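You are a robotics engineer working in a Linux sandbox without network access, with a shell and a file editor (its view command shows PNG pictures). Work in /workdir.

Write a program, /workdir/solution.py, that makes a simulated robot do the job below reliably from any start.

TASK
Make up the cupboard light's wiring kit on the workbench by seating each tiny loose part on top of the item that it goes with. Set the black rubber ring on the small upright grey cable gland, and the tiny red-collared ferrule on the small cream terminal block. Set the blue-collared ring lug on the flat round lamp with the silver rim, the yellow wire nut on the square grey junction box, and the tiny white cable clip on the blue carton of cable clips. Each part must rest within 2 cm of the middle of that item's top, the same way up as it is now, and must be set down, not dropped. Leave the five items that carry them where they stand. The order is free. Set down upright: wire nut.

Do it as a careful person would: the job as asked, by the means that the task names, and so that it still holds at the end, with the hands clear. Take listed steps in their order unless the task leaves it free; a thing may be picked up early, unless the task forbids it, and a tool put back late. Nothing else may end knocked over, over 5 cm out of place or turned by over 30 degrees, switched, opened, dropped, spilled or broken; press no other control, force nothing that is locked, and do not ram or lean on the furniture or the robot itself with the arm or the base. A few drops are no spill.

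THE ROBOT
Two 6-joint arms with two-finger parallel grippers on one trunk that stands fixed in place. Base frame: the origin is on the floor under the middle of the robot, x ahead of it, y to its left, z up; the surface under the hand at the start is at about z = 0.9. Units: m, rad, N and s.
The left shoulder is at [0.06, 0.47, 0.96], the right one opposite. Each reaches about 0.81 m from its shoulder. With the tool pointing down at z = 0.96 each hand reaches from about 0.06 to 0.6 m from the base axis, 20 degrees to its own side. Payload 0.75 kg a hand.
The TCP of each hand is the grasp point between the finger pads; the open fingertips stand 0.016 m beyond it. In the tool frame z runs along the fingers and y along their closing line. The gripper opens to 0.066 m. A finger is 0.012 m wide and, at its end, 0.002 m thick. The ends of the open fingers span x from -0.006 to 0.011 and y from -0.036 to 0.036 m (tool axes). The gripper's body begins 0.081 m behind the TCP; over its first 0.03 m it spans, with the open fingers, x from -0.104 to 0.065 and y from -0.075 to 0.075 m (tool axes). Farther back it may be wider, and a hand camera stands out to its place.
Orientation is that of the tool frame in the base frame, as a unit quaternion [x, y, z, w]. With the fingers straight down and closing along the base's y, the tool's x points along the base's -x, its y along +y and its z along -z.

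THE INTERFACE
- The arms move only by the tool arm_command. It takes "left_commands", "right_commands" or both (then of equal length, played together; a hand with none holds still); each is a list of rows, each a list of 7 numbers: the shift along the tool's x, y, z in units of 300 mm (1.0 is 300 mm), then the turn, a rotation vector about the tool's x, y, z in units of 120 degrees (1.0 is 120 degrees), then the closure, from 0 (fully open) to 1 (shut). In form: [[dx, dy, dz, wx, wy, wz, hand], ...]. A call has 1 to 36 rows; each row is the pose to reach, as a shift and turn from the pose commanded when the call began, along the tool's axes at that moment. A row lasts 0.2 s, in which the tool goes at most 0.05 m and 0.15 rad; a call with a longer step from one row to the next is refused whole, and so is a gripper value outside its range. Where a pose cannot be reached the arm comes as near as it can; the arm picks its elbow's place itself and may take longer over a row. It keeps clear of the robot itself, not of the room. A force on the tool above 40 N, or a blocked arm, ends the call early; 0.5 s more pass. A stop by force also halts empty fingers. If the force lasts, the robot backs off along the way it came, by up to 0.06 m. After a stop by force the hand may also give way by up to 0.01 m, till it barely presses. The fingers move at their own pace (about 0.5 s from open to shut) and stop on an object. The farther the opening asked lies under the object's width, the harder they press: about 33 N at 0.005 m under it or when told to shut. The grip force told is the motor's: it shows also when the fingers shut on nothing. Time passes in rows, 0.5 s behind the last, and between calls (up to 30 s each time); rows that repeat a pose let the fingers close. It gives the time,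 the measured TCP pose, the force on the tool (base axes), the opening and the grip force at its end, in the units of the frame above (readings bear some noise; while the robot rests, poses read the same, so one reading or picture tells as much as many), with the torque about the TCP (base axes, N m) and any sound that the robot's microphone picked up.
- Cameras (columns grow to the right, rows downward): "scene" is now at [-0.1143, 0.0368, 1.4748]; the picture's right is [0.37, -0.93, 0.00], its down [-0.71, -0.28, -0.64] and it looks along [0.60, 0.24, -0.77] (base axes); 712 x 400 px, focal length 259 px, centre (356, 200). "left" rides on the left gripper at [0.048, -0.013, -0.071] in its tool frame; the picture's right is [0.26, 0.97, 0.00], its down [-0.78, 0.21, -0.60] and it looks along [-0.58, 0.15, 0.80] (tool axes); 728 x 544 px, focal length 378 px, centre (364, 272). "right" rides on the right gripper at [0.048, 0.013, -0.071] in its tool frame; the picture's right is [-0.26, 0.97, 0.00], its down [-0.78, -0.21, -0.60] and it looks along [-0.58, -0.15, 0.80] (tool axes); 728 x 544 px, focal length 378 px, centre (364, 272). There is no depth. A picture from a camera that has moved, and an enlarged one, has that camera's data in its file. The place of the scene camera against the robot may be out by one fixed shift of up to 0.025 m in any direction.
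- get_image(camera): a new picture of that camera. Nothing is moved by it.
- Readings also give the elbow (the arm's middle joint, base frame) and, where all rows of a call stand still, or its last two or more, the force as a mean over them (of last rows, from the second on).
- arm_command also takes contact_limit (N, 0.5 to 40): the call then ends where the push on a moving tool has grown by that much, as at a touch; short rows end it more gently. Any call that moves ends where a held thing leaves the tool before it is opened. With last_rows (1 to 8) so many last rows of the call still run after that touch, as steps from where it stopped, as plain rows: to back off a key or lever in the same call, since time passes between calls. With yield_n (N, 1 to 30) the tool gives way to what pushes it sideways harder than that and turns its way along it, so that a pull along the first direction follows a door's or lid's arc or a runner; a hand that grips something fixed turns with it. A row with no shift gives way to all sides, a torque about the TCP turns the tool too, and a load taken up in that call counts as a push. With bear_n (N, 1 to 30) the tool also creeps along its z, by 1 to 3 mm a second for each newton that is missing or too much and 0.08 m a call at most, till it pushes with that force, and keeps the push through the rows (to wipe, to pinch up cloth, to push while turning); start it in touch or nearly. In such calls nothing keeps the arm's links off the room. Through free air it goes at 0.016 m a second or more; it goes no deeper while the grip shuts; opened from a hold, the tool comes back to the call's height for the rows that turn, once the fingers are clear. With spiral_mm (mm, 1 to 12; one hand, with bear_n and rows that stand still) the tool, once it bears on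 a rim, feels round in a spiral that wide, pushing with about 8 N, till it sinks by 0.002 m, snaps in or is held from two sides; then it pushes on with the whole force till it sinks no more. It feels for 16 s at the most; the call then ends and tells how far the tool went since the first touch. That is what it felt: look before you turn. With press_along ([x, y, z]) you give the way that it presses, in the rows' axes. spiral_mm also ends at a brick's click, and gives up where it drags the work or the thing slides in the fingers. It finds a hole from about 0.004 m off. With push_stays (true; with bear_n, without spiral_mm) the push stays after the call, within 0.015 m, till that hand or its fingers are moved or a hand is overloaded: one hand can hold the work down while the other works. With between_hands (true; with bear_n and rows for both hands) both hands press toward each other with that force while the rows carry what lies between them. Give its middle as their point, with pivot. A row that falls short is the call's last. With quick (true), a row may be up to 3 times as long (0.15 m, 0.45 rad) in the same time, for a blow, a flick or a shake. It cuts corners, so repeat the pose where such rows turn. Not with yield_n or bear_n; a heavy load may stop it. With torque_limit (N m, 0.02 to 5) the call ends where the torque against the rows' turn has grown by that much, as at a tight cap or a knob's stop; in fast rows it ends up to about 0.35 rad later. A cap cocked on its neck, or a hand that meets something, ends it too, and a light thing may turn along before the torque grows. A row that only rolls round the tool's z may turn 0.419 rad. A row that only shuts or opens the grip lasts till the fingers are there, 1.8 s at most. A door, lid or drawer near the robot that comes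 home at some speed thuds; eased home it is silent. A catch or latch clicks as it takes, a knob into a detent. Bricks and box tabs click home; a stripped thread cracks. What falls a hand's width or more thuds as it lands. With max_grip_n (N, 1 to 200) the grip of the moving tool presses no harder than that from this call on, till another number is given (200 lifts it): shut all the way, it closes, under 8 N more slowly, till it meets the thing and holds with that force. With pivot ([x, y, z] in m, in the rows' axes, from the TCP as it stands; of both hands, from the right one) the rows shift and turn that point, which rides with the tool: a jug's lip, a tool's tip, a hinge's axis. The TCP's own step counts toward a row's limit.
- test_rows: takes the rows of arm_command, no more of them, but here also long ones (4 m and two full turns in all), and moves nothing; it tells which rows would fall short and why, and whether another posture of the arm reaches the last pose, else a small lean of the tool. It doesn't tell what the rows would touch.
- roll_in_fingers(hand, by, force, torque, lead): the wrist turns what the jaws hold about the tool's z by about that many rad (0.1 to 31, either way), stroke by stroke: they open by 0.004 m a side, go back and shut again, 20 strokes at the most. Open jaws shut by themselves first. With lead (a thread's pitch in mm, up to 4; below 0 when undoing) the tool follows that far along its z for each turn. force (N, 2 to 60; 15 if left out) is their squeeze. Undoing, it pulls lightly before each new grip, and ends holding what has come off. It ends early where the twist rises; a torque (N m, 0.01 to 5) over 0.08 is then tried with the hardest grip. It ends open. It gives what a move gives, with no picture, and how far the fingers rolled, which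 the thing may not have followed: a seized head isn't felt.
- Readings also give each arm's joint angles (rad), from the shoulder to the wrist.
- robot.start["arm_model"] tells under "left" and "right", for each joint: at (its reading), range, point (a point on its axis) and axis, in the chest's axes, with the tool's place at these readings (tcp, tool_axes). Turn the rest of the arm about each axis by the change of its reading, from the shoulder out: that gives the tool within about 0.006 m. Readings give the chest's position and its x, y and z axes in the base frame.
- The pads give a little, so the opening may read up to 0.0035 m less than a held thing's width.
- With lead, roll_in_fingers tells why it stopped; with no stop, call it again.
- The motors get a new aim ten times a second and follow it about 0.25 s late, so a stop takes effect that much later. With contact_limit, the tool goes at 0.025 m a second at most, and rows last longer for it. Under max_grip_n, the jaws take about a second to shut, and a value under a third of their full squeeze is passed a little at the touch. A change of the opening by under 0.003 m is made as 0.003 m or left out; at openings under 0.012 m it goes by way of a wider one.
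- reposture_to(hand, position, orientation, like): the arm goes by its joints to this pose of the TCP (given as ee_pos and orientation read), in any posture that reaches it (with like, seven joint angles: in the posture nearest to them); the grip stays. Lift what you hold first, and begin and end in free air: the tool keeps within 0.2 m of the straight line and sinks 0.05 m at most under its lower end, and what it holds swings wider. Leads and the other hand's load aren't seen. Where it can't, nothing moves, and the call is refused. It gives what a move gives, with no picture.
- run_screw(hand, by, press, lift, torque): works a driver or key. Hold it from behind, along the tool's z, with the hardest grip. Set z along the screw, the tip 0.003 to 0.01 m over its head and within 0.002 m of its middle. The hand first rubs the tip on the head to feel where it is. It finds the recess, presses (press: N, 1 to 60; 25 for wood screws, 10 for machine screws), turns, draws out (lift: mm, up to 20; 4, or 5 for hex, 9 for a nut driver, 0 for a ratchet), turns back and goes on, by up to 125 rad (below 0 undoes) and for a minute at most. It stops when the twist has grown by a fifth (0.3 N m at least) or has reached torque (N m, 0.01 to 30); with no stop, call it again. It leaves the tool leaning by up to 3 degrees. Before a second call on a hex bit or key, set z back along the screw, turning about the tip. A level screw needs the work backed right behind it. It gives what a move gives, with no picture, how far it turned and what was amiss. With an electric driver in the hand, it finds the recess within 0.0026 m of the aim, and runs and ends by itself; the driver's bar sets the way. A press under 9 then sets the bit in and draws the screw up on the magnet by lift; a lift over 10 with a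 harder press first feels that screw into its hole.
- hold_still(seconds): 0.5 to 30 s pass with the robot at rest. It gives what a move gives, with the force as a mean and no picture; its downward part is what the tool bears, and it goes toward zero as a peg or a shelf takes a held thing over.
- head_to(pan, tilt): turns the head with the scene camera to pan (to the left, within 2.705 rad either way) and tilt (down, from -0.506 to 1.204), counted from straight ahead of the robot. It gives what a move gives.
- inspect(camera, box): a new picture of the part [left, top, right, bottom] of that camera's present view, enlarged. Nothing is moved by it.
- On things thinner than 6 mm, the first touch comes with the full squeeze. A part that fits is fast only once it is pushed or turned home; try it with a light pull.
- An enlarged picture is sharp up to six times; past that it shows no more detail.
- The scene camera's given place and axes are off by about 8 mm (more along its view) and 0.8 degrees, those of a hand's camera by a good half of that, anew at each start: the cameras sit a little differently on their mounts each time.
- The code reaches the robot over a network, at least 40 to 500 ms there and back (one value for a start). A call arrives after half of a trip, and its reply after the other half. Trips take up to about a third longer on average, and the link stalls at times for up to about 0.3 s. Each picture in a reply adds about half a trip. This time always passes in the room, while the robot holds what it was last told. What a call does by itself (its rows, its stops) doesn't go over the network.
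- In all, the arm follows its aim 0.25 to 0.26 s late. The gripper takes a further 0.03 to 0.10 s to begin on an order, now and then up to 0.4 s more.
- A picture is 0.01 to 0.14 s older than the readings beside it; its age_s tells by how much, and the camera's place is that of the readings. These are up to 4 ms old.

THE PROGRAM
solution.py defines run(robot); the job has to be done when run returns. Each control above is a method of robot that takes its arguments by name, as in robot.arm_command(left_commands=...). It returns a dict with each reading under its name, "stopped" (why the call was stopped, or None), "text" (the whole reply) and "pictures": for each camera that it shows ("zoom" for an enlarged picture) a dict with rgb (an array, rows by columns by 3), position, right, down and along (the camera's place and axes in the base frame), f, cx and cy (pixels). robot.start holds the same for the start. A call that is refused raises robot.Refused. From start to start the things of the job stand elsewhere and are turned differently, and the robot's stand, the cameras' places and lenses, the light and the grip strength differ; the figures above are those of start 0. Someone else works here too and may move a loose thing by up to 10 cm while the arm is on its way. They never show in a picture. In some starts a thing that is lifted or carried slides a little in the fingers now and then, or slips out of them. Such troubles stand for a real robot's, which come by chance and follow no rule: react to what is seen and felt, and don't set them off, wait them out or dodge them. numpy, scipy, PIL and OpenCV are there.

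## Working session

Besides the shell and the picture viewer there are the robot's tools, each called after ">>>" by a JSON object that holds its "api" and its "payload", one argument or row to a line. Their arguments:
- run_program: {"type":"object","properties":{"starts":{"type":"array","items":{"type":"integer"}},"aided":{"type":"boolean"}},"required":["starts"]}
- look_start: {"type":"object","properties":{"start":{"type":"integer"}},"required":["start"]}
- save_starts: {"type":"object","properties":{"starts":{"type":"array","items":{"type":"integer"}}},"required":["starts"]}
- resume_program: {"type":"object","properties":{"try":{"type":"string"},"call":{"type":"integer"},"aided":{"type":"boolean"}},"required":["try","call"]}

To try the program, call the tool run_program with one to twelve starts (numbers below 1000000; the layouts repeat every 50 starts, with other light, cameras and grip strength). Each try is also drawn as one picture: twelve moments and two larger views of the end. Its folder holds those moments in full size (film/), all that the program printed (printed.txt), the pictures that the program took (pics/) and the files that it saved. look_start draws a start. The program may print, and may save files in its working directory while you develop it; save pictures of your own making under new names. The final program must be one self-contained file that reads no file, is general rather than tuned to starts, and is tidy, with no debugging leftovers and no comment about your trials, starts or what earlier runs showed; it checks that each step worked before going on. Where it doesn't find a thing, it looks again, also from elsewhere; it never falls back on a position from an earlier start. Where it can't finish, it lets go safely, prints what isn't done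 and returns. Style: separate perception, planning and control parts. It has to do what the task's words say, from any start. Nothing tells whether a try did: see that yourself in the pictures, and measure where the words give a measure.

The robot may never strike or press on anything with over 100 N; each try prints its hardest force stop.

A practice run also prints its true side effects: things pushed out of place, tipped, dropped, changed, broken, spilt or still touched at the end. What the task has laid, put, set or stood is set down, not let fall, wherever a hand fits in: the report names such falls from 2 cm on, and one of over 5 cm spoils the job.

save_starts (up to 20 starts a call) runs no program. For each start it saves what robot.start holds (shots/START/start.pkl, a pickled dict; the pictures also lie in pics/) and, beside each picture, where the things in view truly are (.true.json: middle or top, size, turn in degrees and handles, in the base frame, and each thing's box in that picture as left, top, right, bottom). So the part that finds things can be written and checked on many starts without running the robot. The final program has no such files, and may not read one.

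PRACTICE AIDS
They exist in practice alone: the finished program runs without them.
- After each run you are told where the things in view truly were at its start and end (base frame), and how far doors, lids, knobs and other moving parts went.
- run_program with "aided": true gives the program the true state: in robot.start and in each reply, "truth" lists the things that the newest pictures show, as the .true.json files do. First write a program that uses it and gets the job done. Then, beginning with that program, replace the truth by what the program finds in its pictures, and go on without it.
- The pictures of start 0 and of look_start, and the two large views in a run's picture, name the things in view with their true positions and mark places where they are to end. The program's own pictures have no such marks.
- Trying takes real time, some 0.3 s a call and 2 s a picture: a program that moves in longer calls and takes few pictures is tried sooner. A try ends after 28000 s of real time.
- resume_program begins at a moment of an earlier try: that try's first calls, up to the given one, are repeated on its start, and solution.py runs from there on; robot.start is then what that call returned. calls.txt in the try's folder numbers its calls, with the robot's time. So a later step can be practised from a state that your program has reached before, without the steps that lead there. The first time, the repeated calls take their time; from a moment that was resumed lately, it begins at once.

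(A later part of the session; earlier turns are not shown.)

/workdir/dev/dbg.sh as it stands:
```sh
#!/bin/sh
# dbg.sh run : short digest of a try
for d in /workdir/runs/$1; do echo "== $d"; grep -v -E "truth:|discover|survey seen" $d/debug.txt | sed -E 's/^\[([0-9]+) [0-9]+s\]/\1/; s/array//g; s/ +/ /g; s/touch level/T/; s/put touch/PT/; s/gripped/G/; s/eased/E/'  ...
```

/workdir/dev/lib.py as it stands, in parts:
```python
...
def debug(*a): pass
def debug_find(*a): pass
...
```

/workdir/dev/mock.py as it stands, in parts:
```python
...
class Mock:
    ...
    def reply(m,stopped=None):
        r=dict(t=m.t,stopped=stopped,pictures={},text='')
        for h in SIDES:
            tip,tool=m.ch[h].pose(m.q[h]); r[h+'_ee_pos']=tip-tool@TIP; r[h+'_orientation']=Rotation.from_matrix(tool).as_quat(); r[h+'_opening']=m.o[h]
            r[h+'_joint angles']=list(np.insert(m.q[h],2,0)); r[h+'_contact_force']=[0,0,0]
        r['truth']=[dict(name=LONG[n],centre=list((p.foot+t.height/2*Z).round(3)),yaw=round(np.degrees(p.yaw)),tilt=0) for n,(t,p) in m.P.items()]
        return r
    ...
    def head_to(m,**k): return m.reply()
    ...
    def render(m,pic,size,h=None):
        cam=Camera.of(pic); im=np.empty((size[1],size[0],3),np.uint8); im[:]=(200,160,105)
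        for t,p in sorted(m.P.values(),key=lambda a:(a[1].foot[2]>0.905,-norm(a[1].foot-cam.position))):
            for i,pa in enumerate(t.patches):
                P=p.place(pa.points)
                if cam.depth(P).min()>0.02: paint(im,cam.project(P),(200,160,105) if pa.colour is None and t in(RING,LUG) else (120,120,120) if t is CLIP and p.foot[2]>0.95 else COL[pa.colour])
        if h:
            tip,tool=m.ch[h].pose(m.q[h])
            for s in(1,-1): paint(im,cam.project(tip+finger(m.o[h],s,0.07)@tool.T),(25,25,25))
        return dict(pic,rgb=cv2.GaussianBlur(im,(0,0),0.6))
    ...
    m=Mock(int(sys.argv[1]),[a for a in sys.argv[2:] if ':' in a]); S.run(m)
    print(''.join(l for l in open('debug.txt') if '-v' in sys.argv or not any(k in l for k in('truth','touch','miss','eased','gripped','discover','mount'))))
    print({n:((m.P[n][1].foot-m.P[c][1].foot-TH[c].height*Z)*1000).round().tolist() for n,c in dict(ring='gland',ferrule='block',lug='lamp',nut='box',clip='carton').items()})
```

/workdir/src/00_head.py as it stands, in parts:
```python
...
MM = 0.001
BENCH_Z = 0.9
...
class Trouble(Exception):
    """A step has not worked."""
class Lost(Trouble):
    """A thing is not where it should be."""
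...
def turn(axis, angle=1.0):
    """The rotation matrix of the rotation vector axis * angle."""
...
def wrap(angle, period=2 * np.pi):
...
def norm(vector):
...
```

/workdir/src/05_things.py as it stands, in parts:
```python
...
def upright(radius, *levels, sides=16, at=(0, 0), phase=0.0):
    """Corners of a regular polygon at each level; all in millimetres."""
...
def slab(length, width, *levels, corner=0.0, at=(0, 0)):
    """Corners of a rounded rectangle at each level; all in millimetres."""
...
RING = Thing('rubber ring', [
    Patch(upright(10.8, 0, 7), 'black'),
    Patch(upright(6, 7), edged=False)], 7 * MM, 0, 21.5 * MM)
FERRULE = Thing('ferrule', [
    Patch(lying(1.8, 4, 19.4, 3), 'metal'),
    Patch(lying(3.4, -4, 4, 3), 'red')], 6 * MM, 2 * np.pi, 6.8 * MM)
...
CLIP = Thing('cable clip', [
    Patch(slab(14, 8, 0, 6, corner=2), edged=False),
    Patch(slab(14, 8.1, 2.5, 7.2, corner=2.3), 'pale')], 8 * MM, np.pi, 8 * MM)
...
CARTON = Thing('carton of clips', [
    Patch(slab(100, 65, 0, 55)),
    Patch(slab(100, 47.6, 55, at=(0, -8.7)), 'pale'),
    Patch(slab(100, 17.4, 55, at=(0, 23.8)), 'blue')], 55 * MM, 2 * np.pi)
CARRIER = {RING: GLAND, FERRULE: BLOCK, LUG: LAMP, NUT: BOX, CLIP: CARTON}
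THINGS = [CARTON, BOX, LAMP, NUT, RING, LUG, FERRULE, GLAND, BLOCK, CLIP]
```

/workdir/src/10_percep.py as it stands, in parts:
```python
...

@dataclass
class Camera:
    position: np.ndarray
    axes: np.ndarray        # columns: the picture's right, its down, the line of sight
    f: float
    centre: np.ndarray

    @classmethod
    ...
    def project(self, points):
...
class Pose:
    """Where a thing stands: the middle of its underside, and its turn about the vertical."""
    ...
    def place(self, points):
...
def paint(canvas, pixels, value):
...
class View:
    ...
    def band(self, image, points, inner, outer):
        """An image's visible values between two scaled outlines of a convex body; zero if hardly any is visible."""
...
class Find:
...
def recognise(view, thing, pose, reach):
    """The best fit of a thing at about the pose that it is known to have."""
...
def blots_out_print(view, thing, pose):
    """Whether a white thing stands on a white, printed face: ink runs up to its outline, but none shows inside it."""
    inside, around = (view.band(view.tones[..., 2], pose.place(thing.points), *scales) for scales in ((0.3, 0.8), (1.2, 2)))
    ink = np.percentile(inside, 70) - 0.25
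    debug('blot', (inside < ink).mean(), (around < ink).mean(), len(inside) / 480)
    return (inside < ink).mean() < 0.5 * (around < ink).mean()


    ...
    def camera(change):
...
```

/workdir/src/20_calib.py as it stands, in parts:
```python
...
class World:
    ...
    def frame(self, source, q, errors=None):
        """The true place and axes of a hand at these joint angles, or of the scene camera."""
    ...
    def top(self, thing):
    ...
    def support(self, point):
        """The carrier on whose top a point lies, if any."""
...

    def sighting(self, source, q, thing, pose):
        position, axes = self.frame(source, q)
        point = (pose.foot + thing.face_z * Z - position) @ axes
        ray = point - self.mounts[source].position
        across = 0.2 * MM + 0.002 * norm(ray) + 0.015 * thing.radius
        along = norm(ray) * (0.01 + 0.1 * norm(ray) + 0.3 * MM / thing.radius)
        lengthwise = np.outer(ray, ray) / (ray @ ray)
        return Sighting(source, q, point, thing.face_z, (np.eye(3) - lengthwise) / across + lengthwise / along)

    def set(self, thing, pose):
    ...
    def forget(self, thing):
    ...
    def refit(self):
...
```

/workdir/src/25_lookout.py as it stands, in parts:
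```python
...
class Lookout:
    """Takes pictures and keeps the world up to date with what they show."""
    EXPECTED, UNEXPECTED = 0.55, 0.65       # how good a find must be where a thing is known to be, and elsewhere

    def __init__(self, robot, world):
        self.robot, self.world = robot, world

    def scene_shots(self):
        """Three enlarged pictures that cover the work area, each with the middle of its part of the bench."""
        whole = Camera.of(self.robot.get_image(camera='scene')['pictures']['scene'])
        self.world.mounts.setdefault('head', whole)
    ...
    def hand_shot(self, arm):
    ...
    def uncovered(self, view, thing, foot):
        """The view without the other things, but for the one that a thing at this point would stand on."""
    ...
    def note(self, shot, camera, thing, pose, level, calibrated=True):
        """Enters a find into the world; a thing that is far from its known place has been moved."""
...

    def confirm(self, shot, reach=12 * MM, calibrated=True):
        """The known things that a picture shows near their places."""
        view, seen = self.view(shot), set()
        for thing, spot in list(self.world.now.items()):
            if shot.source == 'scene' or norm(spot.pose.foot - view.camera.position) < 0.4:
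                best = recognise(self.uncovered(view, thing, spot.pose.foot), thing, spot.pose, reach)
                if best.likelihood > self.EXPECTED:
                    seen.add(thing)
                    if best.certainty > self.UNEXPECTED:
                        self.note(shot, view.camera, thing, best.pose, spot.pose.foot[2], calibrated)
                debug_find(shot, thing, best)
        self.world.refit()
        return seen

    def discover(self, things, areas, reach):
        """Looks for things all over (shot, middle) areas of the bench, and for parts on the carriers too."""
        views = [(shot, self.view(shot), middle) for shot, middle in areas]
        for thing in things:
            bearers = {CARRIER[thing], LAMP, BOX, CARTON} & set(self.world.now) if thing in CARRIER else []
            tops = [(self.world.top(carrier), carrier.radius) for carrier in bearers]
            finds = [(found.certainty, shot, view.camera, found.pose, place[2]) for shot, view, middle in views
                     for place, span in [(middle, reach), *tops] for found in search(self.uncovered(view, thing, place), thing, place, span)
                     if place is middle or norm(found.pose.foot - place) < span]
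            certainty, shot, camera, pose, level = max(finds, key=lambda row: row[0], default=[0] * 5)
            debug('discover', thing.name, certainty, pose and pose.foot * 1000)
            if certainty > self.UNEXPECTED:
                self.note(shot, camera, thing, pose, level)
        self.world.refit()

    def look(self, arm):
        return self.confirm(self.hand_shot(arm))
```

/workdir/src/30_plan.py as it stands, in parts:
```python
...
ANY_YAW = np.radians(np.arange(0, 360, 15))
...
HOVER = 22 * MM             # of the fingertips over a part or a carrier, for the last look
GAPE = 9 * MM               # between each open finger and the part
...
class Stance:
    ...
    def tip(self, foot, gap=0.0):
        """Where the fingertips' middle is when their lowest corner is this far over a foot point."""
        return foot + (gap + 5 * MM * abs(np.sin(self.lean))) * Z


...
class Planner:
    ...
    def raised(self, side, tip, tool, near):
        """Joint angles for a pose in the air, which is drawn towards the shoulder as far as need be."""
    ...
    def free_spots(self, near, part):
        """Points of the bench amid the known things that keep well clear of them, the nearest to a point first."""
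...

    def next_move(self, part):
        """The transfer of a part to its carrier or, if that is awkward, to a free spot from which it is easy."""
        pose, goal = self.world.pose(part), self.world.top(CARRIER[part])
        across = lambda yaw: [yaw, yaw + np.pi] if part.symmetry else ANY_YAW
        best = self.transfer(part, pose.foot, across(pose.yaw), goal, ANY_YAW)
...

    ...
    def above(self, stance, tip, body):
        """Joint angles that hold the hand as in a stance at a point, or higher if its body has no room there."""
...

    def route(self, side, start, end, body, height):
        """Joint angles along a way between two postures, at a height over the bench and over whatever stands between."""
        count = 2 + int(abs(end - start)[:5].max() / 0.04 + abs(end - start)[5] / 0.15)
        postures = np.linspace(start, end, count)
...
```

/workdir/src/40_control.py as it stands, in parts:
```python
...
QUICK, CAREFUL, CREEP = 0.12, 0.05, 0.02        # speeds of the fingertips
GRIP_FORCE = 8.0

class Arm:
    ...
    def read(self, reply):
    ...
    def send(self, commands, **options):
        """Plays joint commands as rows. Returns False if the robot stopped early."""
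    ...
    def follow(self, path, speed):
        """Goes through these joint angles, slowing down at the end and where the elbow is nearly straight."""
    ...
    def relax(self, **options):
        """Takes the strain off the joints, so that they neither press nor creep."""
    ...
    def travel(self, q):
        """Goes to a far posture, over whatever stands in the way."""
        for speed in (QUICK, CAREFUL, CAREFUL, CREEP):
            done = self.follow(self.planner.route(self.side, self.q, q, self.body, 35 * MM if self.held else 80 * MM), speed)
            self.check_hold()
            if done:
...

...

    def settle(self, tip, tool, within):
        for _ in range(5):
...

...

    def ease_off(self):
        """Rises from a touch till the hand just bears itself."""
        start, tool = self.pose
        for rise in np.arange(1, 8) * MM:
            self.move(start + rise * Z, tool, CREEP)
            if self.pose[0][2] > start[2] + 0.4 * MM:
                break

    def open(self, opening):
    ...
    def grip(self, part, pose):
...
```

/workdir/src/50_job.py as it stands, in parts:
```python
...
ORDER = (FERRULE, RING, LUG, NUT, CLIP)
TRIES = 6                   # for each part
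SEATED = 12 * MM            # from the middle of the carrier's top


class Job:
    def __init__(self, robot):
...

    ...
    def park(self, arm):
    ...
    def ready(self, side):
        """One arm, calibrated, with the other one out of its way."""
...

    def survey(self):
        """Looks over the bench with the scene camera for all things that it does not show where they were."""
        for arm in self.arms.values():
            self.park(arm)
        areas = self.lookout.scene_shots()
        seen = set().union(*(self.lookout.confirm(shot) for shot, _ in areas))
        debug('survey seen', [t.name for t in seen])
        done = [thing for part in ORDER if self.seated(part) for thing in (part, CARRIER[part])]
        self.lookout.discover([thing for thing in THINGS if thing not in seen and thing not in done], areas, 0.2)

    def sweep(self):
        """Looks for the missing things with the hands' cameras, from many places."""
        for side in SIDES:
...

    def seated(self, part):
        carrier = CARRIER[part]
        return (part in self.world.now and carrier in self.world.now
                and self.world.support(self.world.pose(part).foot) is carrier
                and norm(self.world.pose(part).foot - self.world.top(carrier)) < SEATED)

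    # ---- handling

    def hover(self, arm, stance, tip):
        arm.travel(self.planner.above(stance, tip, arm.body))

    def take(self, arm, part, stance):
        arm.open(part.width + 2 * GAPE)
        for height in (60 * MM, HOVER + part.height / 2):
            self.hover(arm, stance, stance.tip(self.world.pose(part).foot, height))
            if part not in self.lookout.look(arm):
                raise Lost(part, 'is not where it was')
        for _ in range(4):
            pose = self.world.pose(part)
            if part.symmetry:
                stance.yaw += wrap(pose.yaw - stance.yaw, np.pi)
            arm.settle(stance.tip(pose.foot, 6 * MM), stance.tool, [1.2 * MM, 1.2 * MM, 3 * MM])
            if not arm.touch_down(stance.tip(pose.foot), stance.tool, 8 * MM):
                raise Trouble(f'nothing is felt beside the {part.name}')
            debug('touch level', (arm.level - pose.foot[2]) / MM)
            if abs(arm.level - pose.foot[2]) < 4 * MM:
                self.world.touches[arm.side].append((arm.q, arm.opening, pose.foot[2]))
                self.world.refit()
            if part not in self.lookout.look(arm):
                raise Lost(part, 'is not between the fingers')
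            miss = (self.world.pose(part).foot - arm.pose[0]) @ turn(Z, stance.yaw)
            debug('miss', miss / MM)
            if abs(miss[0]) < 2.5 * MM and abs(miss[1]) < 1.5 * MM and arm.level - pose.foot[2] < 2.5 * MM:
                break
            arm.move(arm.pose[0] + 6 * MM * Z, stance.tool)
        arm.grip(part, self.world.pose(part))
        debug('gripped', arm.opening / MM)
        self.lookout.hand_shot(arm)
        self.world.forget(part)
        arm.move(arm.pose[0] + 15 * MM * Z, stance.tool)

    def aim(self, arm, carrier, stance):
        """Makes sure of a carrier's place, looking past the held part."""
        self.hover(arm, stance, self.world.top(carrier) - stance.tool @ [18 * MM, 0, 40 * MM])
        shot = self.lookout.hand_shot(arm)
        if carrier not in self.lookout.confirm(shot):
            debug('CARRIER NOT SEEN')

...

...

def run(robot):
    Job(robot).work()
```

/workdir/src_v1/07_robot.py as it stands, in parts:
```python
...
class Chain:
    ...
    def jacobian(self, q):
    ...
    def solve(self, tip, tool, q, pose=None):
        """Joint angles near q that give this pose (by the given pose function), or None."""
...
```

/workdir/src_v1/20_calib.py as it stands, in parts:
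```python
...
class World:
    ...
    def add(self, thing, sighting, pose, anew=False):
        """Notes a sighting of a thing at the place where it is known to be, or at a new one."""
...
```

```bash
cd /workdir; python - <<'E'
def sub(f,a,b,n=1):
    s=open(f).read(); assert s.count(a)>=1,(f,a); open(f,'w').write(s.replace(a,b) if n==0 else s.replace(a,b,n))
sub('src/10_percep.py',"< 0.5 * (around < ink)","< 0.7 * (around < ink)")
sub('src/10_percep.py',"    debug('blot', (inside < ink).mean(), (around < ink).mean(), len(inside) / 480)\n","    debug('    blot', (inside < ink).mean(), (around < ink).mean(), len(inside) / 480)\n")
f='src/30_plan.py'
sub(f,'''        """Where the fingertips' middle is when their lowest corner is this far over a foot point."""
        return foot + (gap + 5 * MM * abs(np.sin(self.lean))) * Z
''','''        """Where the fingertips' middle is when their lowest stretch is beside a foot point, or this far over it."""
        slant = np.sin(self.lean)
        return foot + turn(Z, self.yaw) @ [7 * MM * slant, 0, 5 * MM * abs(slant) + gap]

    def viewpoint(self, point, distance):
        """Where the fingertips' middle is when the camera sees a point clear of the fingers."""
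        return point - self.tool @ [18 * MM, 0, distance]
''')
f='src/40_control.py'
sub(f,'''        start, tool = self.pose
        for rise in np.arange(1, 8) * MM:
            self.move(start + rise * Z, tool, CREEP)
            if self.pose[0][2] > start[2] + 0.4 * MM:
                break
''','''        start = self.level
        step = np.linalg.solve(self.chain.jacobian(self.q), np.append(1.5 * MM * Z, np.zeros(3)))
        for _ in range(12):
            self.send([self.command + step])
            if self.level > start + 0.6 * MM:
                break
''')
sub(f,"GRIP_FORCE = 8.0","GRIP_FORCE = 7.0")
sub(f,"""            done = self.follow(self.planner.route(self.side, self.q, q, self.body, 35 * MM if self.held else 80 * MM), speed)
""","""            done = self.follow(self.planner.route(self.side, self.q, q, self.body, self.held), speed)
""")
f='src/30_plan.py'
sub(f,'''    def route(self, side, start, end, body, height):
        """Joint angles along a way between two postures, at a height over the bench and over whatever stands between."""
''','''    def route(self, side, start, end, body, held):
        """Joint angles along a way between two postures that rises over whatever stands between them.

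        A part is carried low, unless a carrier has gone missing and may be anywhere.
        """
        height = 35 * MM if held and all(map(self.world.pose, CARRIER.values())) else 80 * MM
''')
f='src/20_calib.py'
sub(f,"""    def sighting(self, source""","""    def seated(self, part):
        pose, carrier = self.pose(part), CARRIER[part]
        return bool(pose) and self.support(pose.foot) is carrier and norm(pose.foot - self.top(carrier)) < SEATED

    def sighting(self, source""")
sub(f,"""@dataclass
class Spot:""","""SEATED = 12 * MM            # from the middle of a carrier's top


@dataclass
class Spot:""")
f='src/25_lookout.py'
s=open(f).read()
i=s.index("    def confirm(self"); j=s.index("    def discover(self")
s=s[:i]+'''    def confirm(self, shot, reach=12 * MM, calibrated=True):
        """The known things that a picture shows near their places."""
        view, seen = self.view(shot), set()
        covered = [CARRIER[part] for part in (RING, FERRULE) if self.world.seated(part)]
        for thing, spot in list(self.world.now.items()):
            pose, distance = spot.pose, norm(spot.pose.foot - view.camera.position)
            if thing is CLIP and pose.foot[2] > BENCH_Z:
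                if distance < 0.16 and blots_out_print(view, thing, pose):
                    seen.add(thing)
            elif thing not in covered and (shot.source == 'scene' or distance < 0.4):
                found = recognise(self.uncovered(view, thing, pose.foot), thing, pose, reach)
                if found.likelihood > self.EXPECTED and norm((found.pose.foot - pose.foot)[:2]) < 2 * reach:
                    seen.add(thing)
                    if found.certainty > self.UNEXPECTED:
                        self.note(shot, view.camera, thing, found.pose, pose.foot[2], calibrated)
                debug_find(shot, thing, found)
        self.world.refit()
        return seen

'''+s[j:]
s=s.replace("EXPECTED, UNEXPECTED = 0.55, 0.65 ","EXPECTED, UNEXPECTED = 0.5, 0.65  ")
s=s.replace('''    def look(self, arm):
        return self.confirm(self.hand_shot(arm))
''','''    def expect(self, arm, thing, where, reach=12 * MM):
        if thing not in self.confirm(self.hand_shot(arm), reach):
            raise Lost(thing, f'is not {where}')

    def is_bare(self, arm, point):
        view = self.view(self.hand_shot(arm))
        return view.band(view.colours['wood'], point + upright(25, 0), 0, 1).mean() > 0.85
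''')
open(f,'w').write(s)

f='src/50_job.py'
s=open(f).read()
s=s.replace("SEATED = 12 * MM            # from the middle of the carrier's top\n","")
i=s.index("    def survey(self"); j=s.index("    def sweep(self")
s=s[:i]+'''    def survey(self):
        """Looks over the bench with the scene camera. Returns the things that it shows where they were."""
        for arm in self.arms.values():
            self.park(arm)
        areas = self.lookout.scene_shots()
        seen = set().union(*(self.lookout.confirm(shot) for shot, _ in areas))
        debug('survey seen', [t.name for t in seen])
        done = [thing for part in ORDER if self.world.seated(part) for thing in (part, CARRIER[part])]
        self.lookout.discover([thing for thing in THINGS if thing not in seen and thing not in done], areas, 0.2)
        return seen

'''+s[j:]
i=s.index("    def seated(self"); j=s.index("def run(robot)")
s=s[:i]+'''    # ---- handling

    def hover(self, arm, stance, tip):
        arm.travel(self.planner.above(stance, tip, arm.body))

    def take(self, arm, part, stance):
        """Closes in on a part look by look, feels for the surface beside it, grips it and lifts it."""
        arm.open(part.width + 2 * GAPE)
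        for height, reach in ((60 * MM, 25 * MM), (HOVER + part.height / 2, 12 * MM)):
            self.hover(arm, stance, stance.tip(self.world.pose(part).foot, height))
            self.lookout.expect(arm, part, 'where it was', reach)
        for _ in range(5):
            pose = self.world.pose(part)
            if part.symmetry:
                stance.yaw += wrap(pose.yaw - stance.yaw, np.pi)
            arm.touch_down(stance.tip(pose.foot), stance.tool)
            debug('touch level', (arm.level - pose.foot[2]) / MM)
            if abs(arm.level - pose.foot[2]) < 4 * MM:
                self.world.touches[arm.side].append((arm.q, arm.opening, pose.foot[2]))
                self.world.refit()
            self.lookout.expect(arm, part, 'between the fingers')
            miss = (stance.tip(self.world.pose(part).foot) - arm.pose[0]) @ turn(Z, stance.yaw)
            debug('miss', miss / MM)
            if (abs(miss) < [2 * MM, 1.5 * MM, 2 * MM]).all():
                break
            arm.move(arm.pose[0] + 6 * MM * Z, stance.tool)
        else:
            raise Trouble(f'the fingers do not get round the {part.name}')
        pose = self.world.pose(part)
        arm.grip(part, pose)
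        debug('gripped', arm.opening / MM)
        self.lookout.hand_shot(arm)
        self.world.forget(part)
        self.grasp = Grasp(stance.lean, pose.yaw - stance.yaw)
        arm.move(arm.pose[0] + 15 * MM * Z, stance.tool)

    def put(self, arm, stance, goal):
        """Sets the held part down by touch, lets go and looks whether it is there."""
        part = arm.held
        self.hover(arm, stance, stance.tip(goal, HOVER))
        arm.touch_down(stance.tip(goal), stance.tool)
        debug('put touch', (arm.level - goal[2]) / MM, (arm.pose[0] - stance.tip(goal))[:2] / MM)
        self.lookout.hand_shot(arm)
        arm.ease_off()
        debug('eased', (arm.level - goal[2]) / MM, (arm.pose[0] - stance.tip(goal))[:2] / MM)
        self.world.set(part, Pose(goal + (arm.pose[0] - stance.tip(goal)) * [1, 1, 0], stance.yaw + self.grasp.yaw))
        arm.open(part.width + 2 * GAPE)
        arm.move(arm.pose[0] + (part.height + 15 * MM) * Z, stance.tool)
        self.lookout.expect(arm, part, 'where it was set down')

    def put_on_bench(self, arm, stance, spot):
        self.hover(arm, stance, stance.viewpoint(spot, 50 * MM))
        if self.lookout.is_bare(arm, spot):
            self.put(arm, stance, spot)

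    def seat(self, part):
        """Brings a part to its carrier, or to a spot from which it can go there."""
        carrier = CARRIER[part]
        if not (self.world.pose(part) and self.world.pose(carrier)):
            self.sweep()
        move = self.planner.next_move(part)
        direct = self.world.support(move.goal) is carrier
        debug('PART' if direct else 'RELAY', part.name, round(move.cost, 2), [(s.side, round(np.degrees(s.lean)), s.q[[2, 5]].round(2)) for s in (move.take, move.put)])
        arm = self.ready(move.take.side)
        self.take(arm, part, move.take)
        if direct:
            self.hover(arm, move.put, move.put.viewpoint(self.world.top(carrier), 40 * MM))
            self.lookout.expect(arm, carrier, 'where it was', 20 * MM)
            self.put(arm, move.put, self.world.top(carrier))
        else:
            self.put_on_bench(arm, move.put, move.goal)
            if arm.held:
                raise Trouble('the spot is not free')

    def withdraw(self, arm):
        """Lifts a hand clear of everything, and sets down what it holds on a free spot."""
        arm.rise(BENCH_Z + 80 * MM)
        if arm.held:
            for stance, spot in self.planner.asides(arm.side, arm.q, arm.held, self.grasp.lean):
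                if arm.held:
                    self.put_on_bench(arm, stance, spot)

    def work(self):
        self.robot.head_to(pan=0.0, tilt=0.8)
        self.survey()
        tries = dict.fromkeys(ORDER, 0)
        while pending := [part for part in ORDER if not self.world.seated(part) and tries[part] < TRIES]:
            part = min(pending, key=lambda p: tries[p] // 2)
            tries[part] += 1
            try:
                self.seat(part)
                if all(map(self.world.seated, pending)):
                    self.survey()
            except Trouble as trouble:
                debug('TROUBLE', part.name, trouble)
                print(f'{part.name}: {trouble}')
                if isinstance(trouble, Lost):
                    self.world.forget(trouble.thing)
                for arm in self.arms.values():
                    if arm.pose[0][2] < 1.0: self.lookout.hand_shot(arm)
                    self.withdraw(arm)
                self.survey()
        for arm in self.arms.values():
            self.park(arm)
        for part in ORDER:
            if not self.world.seated(part):
                print(f'Not done: the {part.name} is not on the {CARRIER[part].name}.')


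'''+s[j:]
s=s.replace('''class Job:''','''@dataclass
class Grasp:
    lean: float
    yaw: float              # of the part against the hand


class Job:''')
open(f,'w').write(s)

f='src/30_plan.py'
sub(f,'''    def next_move(self, part):
        """The transfer of a part to its carrier or, if that is awkward, to a free spot from which it is easy."""
''','''    def asides(self, side, q, part, lean):
        """Stances and free spots at which a hand can set down the part that it holds, the nearest first."""
        for spot in self.free_spots(self.world.frame(side, q)[0], part)[:40:2]:
            stances = self.stances(side, lean, spot, ANY_YAW, part.width + 2 * GAPE, [part])
            if stances:
                yield min(stances, key=lambda stance: stance.cost + 0.1 * abs(stance.q[5] - q[5])), spot

    def next_move(self, part):
        """The transfer of a part to its carrier or, if that is awkward, to a free spot from which it is easy."""
        for thing in (part, CARRIER[part]):
            if thing not in self.world.now:
                raise Lost(thing, 'is not found')
''')
f='src/40_control.py'
s=open(f).read()
i=s.index("    def settle(self"); j=s.index("    def ease_off(self")
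s=s[:i]+'''    def rise(self, level):
        tip, tool = self.pose
        if tip[2] < level - 10 * MM:
            self.follow([self.planner.raised(self.side, np.append(tip[:2], z), tool, self.q)
                         for z in np.arange(tip[2], level, 10 * MM)], CAREFUL)

    def touch_down(self, tip, tool):
        """Settles just over a point, then sinks along the vertical till something bears the hand."""
        for _ in range(5):
            if (abs(self.pose[0] - tip - 7 * MM * Z) < [1.2 * MM, 1.2 * MM, 3 * MM]).all():
                break
            self.move(tip + 7 * MM * Z, tool)
        aim = tip[2] - 2 * MM
        while aim > tip[2] - 14 * MM:
            before = self.pose[0][2]
            done = self.move(np.append(tip[:2], aim), tool, CREEP)
            if done and before - self.pose[0][2] < 1 * MM and before - aim > 5 * MM:
                self.relax()
                return
            aim = self.pose[0][2] - 6 * MM
        raise Trouble('no surface is felt')

'''+s[j:]
open(f,'w').write(s)
E
sed -i 's/grep -v -E "truth:|discover|survey seen"/grep -v -E "truth:|discover|survey seen|blot"/' dev/dbg.sh
python - <<'E'
s=open('/workdir/dev/mock.py').read()
s=s.replace("""        if h:
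            tip,tool""","""            if t is CARTON:
                for x in range(-40,40,4): paint(im,cam.project(p.place(slab(1.2,7,55,at=(x,0)))),(30,30,30))
        if h:
            tip,tool""").replace("(120,120,120) if t is CLIP and p.foot[2]>0.95 else ","(200,198,190) if t is CLIP and p.foot[2]>0.95 else ").replace("'eased','gripped'","'eased','blot','gripped'")
open('/workdir/dev/mock.py','w').write(s)
E
dev/build.sh; export OMP_NUM_THREADS=1 OPENBLAS_NUM_THREADS=1; (python dev/mock.py 10 move:carton:-0.06:0.06 slip:ring:0.05 2>&1 | grep -v seen | tail -40 > /tmp/a.txt &  python dev/mock.py 12 move:lamp:0.07:-0.03 2>&1 | grep -v seen| tail -40 > /tmp/b.txt; wait); cat /tmp/a.txt /tmp/b.txt
```

```text
rubber ring: the rubber ring is not in the fingers
[11 15s] RELAY ferrule 1.53 [('right', 0, array([1.33, 0.89])), ('right', 0, array([ 1.14, -0.92]))]
[48 65s] PART ferrule 0.70 [('left', 32, array([ 1.17, -0.45])), ('left', 32, array([ 1.01, -0.59]))]
[88 123s] PART rubber ring 0.70 [('left', 25, array([1.53, 0.92])), ('left', 25, array([ 0.85, -0.03]))]
[102 139s] STOP slip
[102 139s] TROUBLE rubber ring the rubber ring is not in the fingers
[110 149s] PART rubber ring 0.64 [('left', 32, array([ 1.61, -0.28])), ('left', 32, array([ 1.07, -0.04]))]
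[139 181s] PART ring lug 0.19 [('right', -10, array([ 1.47, -1.49])), ('right', -10, array([ 1.05, -1.51]))]
[169 221s] PART wire nut 0.11 [('right', 10, array([ 2.  , -1.15])), ('right', 10, array([ 1.76, -0.66]))]
[198 251s] PART cable clip 0.07 [('left', 0, array([1.4 , 1.41])), ('left', 0, array([1.66, 0.84]))]
[234 295s] end cpu 44.86

{'ring': [-1.0, 1.0, 0.0], 'ferrule': [-1.0, 0.0, 0.0], 'lug': [-1.0, -2.0, 0.0], 'nut': [-2.0, -0.0, 0.0], 'clip': [-2.0, 1.0, 0.0]}
ring lug: the lamp is not where it was
[11 14s] RELAY ferrule 1.80 [('right', 32, array([0.98, 0.17])), ('right', 32, array([ 1.05, -0.54]))]
[50 67s] PART ferrule 0.25 [('left', 10, array([ 1.  , -1.05])), ('left', 10, array([1.41, 0.77]))]
[91 134s] PART rubber ring 0.06 [('left', 10, array([ 1.24, -0.11])), ('left', 10, array([ 1.1 , -0.03]))]
[119 163s] PART ring lug 0.12 [('right', 10, array([1.24, 1.19])), ('right', 10, array([1.06, 0.36]))]
[136 192s] TROUBLE ring lug the lamp is not where it was
[159 216s] PART ring lug 0.36 [('right', 10, array([1.08, 0.37])), ('right', 10, array([ 0.83, -0.07]))]
[187 251s] PART wire nut 0.00 [('right', 0, array([ 1.81, -0.21])), ('right', 0, array([ 1.41, -0.26]))]
[215 281s] PART cable clip 0.01 [('left', 0, array([ 1.81, -0.05])), ('left', 0, array([1.78, 0.04]))]
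[251 324s] end cpu 33.75

{'ring': [-1.0, 1.0, 0.0], 'ferrule': [-2.0, 1.0, 0.0], 'lug': [-1.0, -1.0, 0.0], 'nut': [-1.0, -1.0, 0.0], 'clip': [-2.0, 1.0, 0.0]}
```

```bash
cd /workdir && ls && wc -l src/*.py dev/hook.py && cat src/00_head.py src/05_things.py src/07_robot.py
```

```text
dev
pics
runs
shots
solution.py
src
src_v1
start0
   53 src/00_head.py
   91 src/05_things.py
   77 src/07_robot.py
  308 src/10_percep.py
  131 src/20_calib.py
   98 src/25_lookout.py
  200 src/30_plan.py
  158 src/40_control.py
  196 src/50_job.py
   56 dev/hook.py
 1368 total
"""Seats five tiny wiring parts on the items that they go with.

Perception   finds the things by fitting simple shapes to pictures.
Calibration  works out from all sightings where things, fingertips and cameras truly are.
Planning     chooses the arm, the grip and the ways through the air.
Control      moves the soft arms and feels for surfaces.
The job      picks, places, checks and mends.

Lengths are in metres and angles in radians, in the base frame, unless a name says otherwise.
"""
import copy
from dataclasses import dataclass, field
from itertools import product

import cv2
import numpy as np
from scipy.optimize import least_squares
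from scipy.spatial.transform import Rotation

MM = 0.001
BENCH_Z = 0.9
X, Y, Z = np.eye(3)


class Trouble(Exception):
    """A step has not worked."""


class Lost(Trouble):
    """A thing is not where it should be."""

    def __init__(self, thing, how):
        super().__init__(f'the {thing.name} {how}')
        self.thing = thing


def turn(axis, angle=1.0):
    """The rotation matrix of the rotation vector axis * angle."""
    return cv2.Rodrigues(np.asarray(axis, float) * angle)[0]


def turn_vector(matrix):
    return Rotation.from_matrix(matrix).as_rotvec()


def wrap(angle, period=2 * np.pi):
    return (angle + period / 2) % period - period / 2


def norm(vector):
    return np.linalg.norm(vector, axis=-1)


# ======================================================================================
# The things of the job
# ======================================================================================

@dataclass
class Patch:
    """A convex piece of a thing. Later patches hide earlier ones."""
    points: np.ndarray
    colour: str = None      # None: it may have any colour
    edged: bool = True      # whether its outline is sure to show


@dataclass(eq=False)
class Thing:
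    name: str
    patches: list
    height: float
    symmetry: float         # the turn after which it looks the same; 0 if it is round
    width: float = 0.0      # of a part, where the fingers take it

    def __post_init__(self):
        self.colour = [p.colour for p in self.patches if p.colour not in (None, 'dark')][-1]
        self.face = np.concatenate([p.points for p in self.patches if p.colour == self.colour])
        self.face_z = self.face[:, 2].mean()
        self.vivid = self.width > 0 and self.colour != 'pale'
        self.points = np.vstack([p.points for p in self.patches])
        self.radius = norm(self.points[:, :2]).max()


def upright(radius, *levels, sides=16, at=(0, 0), phase=0.0):
    """Corners of a regular polygon at each level; all in millimetres."""
    angles = phase + np.arange(sides) * 2 * np.pi / sides
    return MM * np.array([[at[0] + radius * np.cos(a), at[1] + radius * np.sin(a), z]
                          for z in levels for a in angles])


def lying(radius, x0, x1, z):
    """Corners of a hexagonal rod along x that lies on a flat; all in millimetres."""
    angles = np.arange(6) * np.pi / 3
    return MM * np.array([[x, radius * np.cos(a), z + radius * np.sin(a)] for x in (x0, x1) for a in angles])


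def slab(length, width, *levels, corner=0.0, at=(0, 0)):
    """Corners of a rounded rectangle at each level; all in millimetres."""
    return np.vstack([upright(corner, *levels, sides=12,
                              at=(at[0] + i * (length / 2 - corner), at[1] + j * (width / 2 - corner)))
                      for i in (-1, 1) for j in (-1, 1)])


RING = Thing('rubber ring', [
    Patch(upright(10.8, 0, 7), 'black'),
    Patch(upright(6, 7), edged=False)], 7 * MM, 0, 21.5 * MM)
FERRULE = Thing('ferrule', [
    Patch(lying(1.8, 4, 19.4, 3), 'metal'),
    Patch(lying(3.4, -4, 4, 3), 'red')], 6 * MM, 2 * np.pi, 6.8 * MM)
LUG = Thing('ring lug', [
    Patch(upright(6, 0.6, at=(13, 0)), 'metal'),
    Patch(upright(2.85, 0.6, at=(13, 0))),
    Patch(lying(3.4, -6.6, 6.6, 3), 'blue')], 6 * MM, 2 * np.pi, 6.8 * MM)
NUT = Thing('wire nut', [
    Patch(np.vstack([upright(6.05, 0), upright(5.7, 6.4), upright(3.35, 22)]), 'yellow')], 22 * MM, 0, 12.5 * MM)
CLIP = Thing('cable clip', [
    Patch(slab(14, 8, 0, 6, corner=2), edged=False),
    Patch(slab(14, 8.1, 2.5, 7.2, corner=2.3), 'pale')], 8 * MM, np.pi, 8 * MM)
GLAND = Thing('cable gland', [
    Patch(upright(14.5, 0, 6), edged=False),
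    Patch(upright(13.6, 6, 30, sides=6), edged=False),
    Patch(upright(13.6, 30, sides=6), 'pale'),
    Patch(upright(5.1, 30, sides=6), 'dark')], 30 * MM, np.pi / 3)
BLOCK = Thing('terminal block', [
    Patch(slab(30, 18, 0, 13, corner=1.5), edged=False),
    Patch(slab(30, 17.8, 13.3, corner=1.5), 'pale'),
    *(Patch(upright(2.25, 14.2, sides=6, at=(x, y))) for x in (-10, 0, 10) for y in (-5, 5))], 14 * MM, np.pi)
LAMP = Thing('lamp', [
    Patch(upright(34, 0, 7), edged=False),
    Patch(np.vstack([upright(34, 7, sides=24), upright(30, 12, sides=24)])),
    Patch(upright(26.8, 13.6, sides=24), 'pale')], 12 * MM, 0)
BOX = Thing('junction box', [
    Patch(slab(92, 24, 6, 26), edged=False),
    Patch(slab(24, 92, 6, 26), edged=False),
    Patch(slab(80, 80, 0, 34, corner=5), edged=False),
    Patch(slab(78.2, 78.2, 31, 37.3, corner=6.3), 'pale')], 40 * MM, np.pi / 2)
CARTON = Thing('carton of clips', [
    Patch(slab(100, 65, 0, 55)),
    Patch(slab(100, 47.6, 55, at=(0, -8.7)), 'pale'),
    Patch(slab(100, 17.4, 55, at=(0, 23.8)), 'blue')], 55 * MM, 2 * np.pi)

CARRIER = {RING: GLAND, FERRULE: BLOCK, LUG: LAMP, NUT: BOX, CLIP: CARTON}
THINGS = [CARTON, BOX, LAMP, NUT, RING, LUG, FERRULE, GLAND, BLOCK, CLIP]


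# ======================================================================================
# The robot's geometry
# ======================================================================================

SIDES = ('left', 'right')
MAX_OPENING = 66 * MM
TIP = np.array([3.5, 0, 16]) * MM       # the middle between the fingertips, in the tool frame


def finger(opening, side, length):
    """Corners of the last stretch of one finger (side is 1 or -1), from the middle between the tips."""
    return np.array([[x, side * (opening / 2 + y), -back]
                     for back in (0, length)
                     for x in (-4.2 * MM - 0.347 * back, 5.8 * MM + 0.2 * back)
                     for y in (0.096 * back, 1.7 * MM + 0.444 * back)])


class Chain:
    """The six moving joints of an arm. Its poses are those of the point between the fingertips."""
    MOVING = [0, 1, 3, 4, 5, 6]

    def __init__(self, start, side):
        model, chest = start['arm_model'][side], np.round(start['chest position'], 3)
        self.zero, self.points, axes, self.range = (np.array(model[key], float)[self.MOVING]
                                                    for key in ('at', 'point', 'axis', 'range'))
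        self.points += chest
        self.axes = axes / norm(axes)[:, None]
        self.crosses = np.array([np.cross(np.eye(3), axis) for axis in self.axes])
        self.tool = Rotation.from_matrix(np.array(model['tool_axes']).T).as_matrix()
        self.tip = chest + model['tcp'] + self.tool @ TIP
        self.shoulder = self.points[0]

    def frames(self, q):
        """Tip, tool axes, joint axes and joint points, for one set of joint angles or for many."""
        angles = (q - self.zero)[..., None, None]
        turns = np.eye(3) + np.sin(angles) * self.crosses + (1 - np.cos(angles)) * (self.crosses @ self.crosses)
        rotation, shift = np.eye(3), np.zeros(3)
        axes, points = np.empty((2,) + q.shape + (3,))
        for j, (axis, point) in enumerate(zip(self.axes, self.points)):
            axes[..., j, :], points[..., j, :] = rotation @ axis, rotation @ point + shift
            rotation = rotation @ turns[..., j, :, :]
            shift = points[..., j, :] - rotation @ point
        return rotation @ self.tip + shift, rotation @ self.tool, axes, points

    def pose(self, q):
        return self.frames(q)[:2]

    def loads(self, q):
        """The lever of the hand's weight about each joint."""
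        tip, tool, axes, points = self.frames(q)
        return (np.cross((tip - 0.12 * tool[..., 2])[..., None, :] - points, -Z) * axes).sum(-1)

    def jacobian(self, q):
        tip, _, axes, points = self.frames(q)
        return np.vstack([np.cross(axes, tip - points).T, axes.T])

    def solve(self, tip, tool, q, pose=None):
        """Joint angles near q that give this pose (by the given pose function), or None."""
        for _ in range(25):
            at, axes = (pose or self.pose)(q)
            error = np.append(tip - at, cv2.Rodrigues(tool @ axes.T)[0])
            if abs(error).max() < 1e-5:
                return q
            slopes = self.jacobian(q)
            step = np.linalg.solve(slopes.T @ slopes + 1e-6 * np.eye(6), slopes.T @ error)
            q = q + step * min(1.0, 0.4 / abs(step).max())
        return None

    def read(self, reply, side):
        """The joint angles of a reply, refined by its finer reading of the tool's place."""
        q = np.array(reply[side + '_joint angles'])[self.MOVING]
        told = Rotation.from_quat(reply[side + '_orientation']).as_matrix()
        tool = Rotation.from_matrix([told, self.pose(q)[1]]).mean().as_matrix()
        refined = self.solve(reply[side + '_ee_pos'] + tool @ TIP, tool, q)
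        return q if refined is None else refined
```

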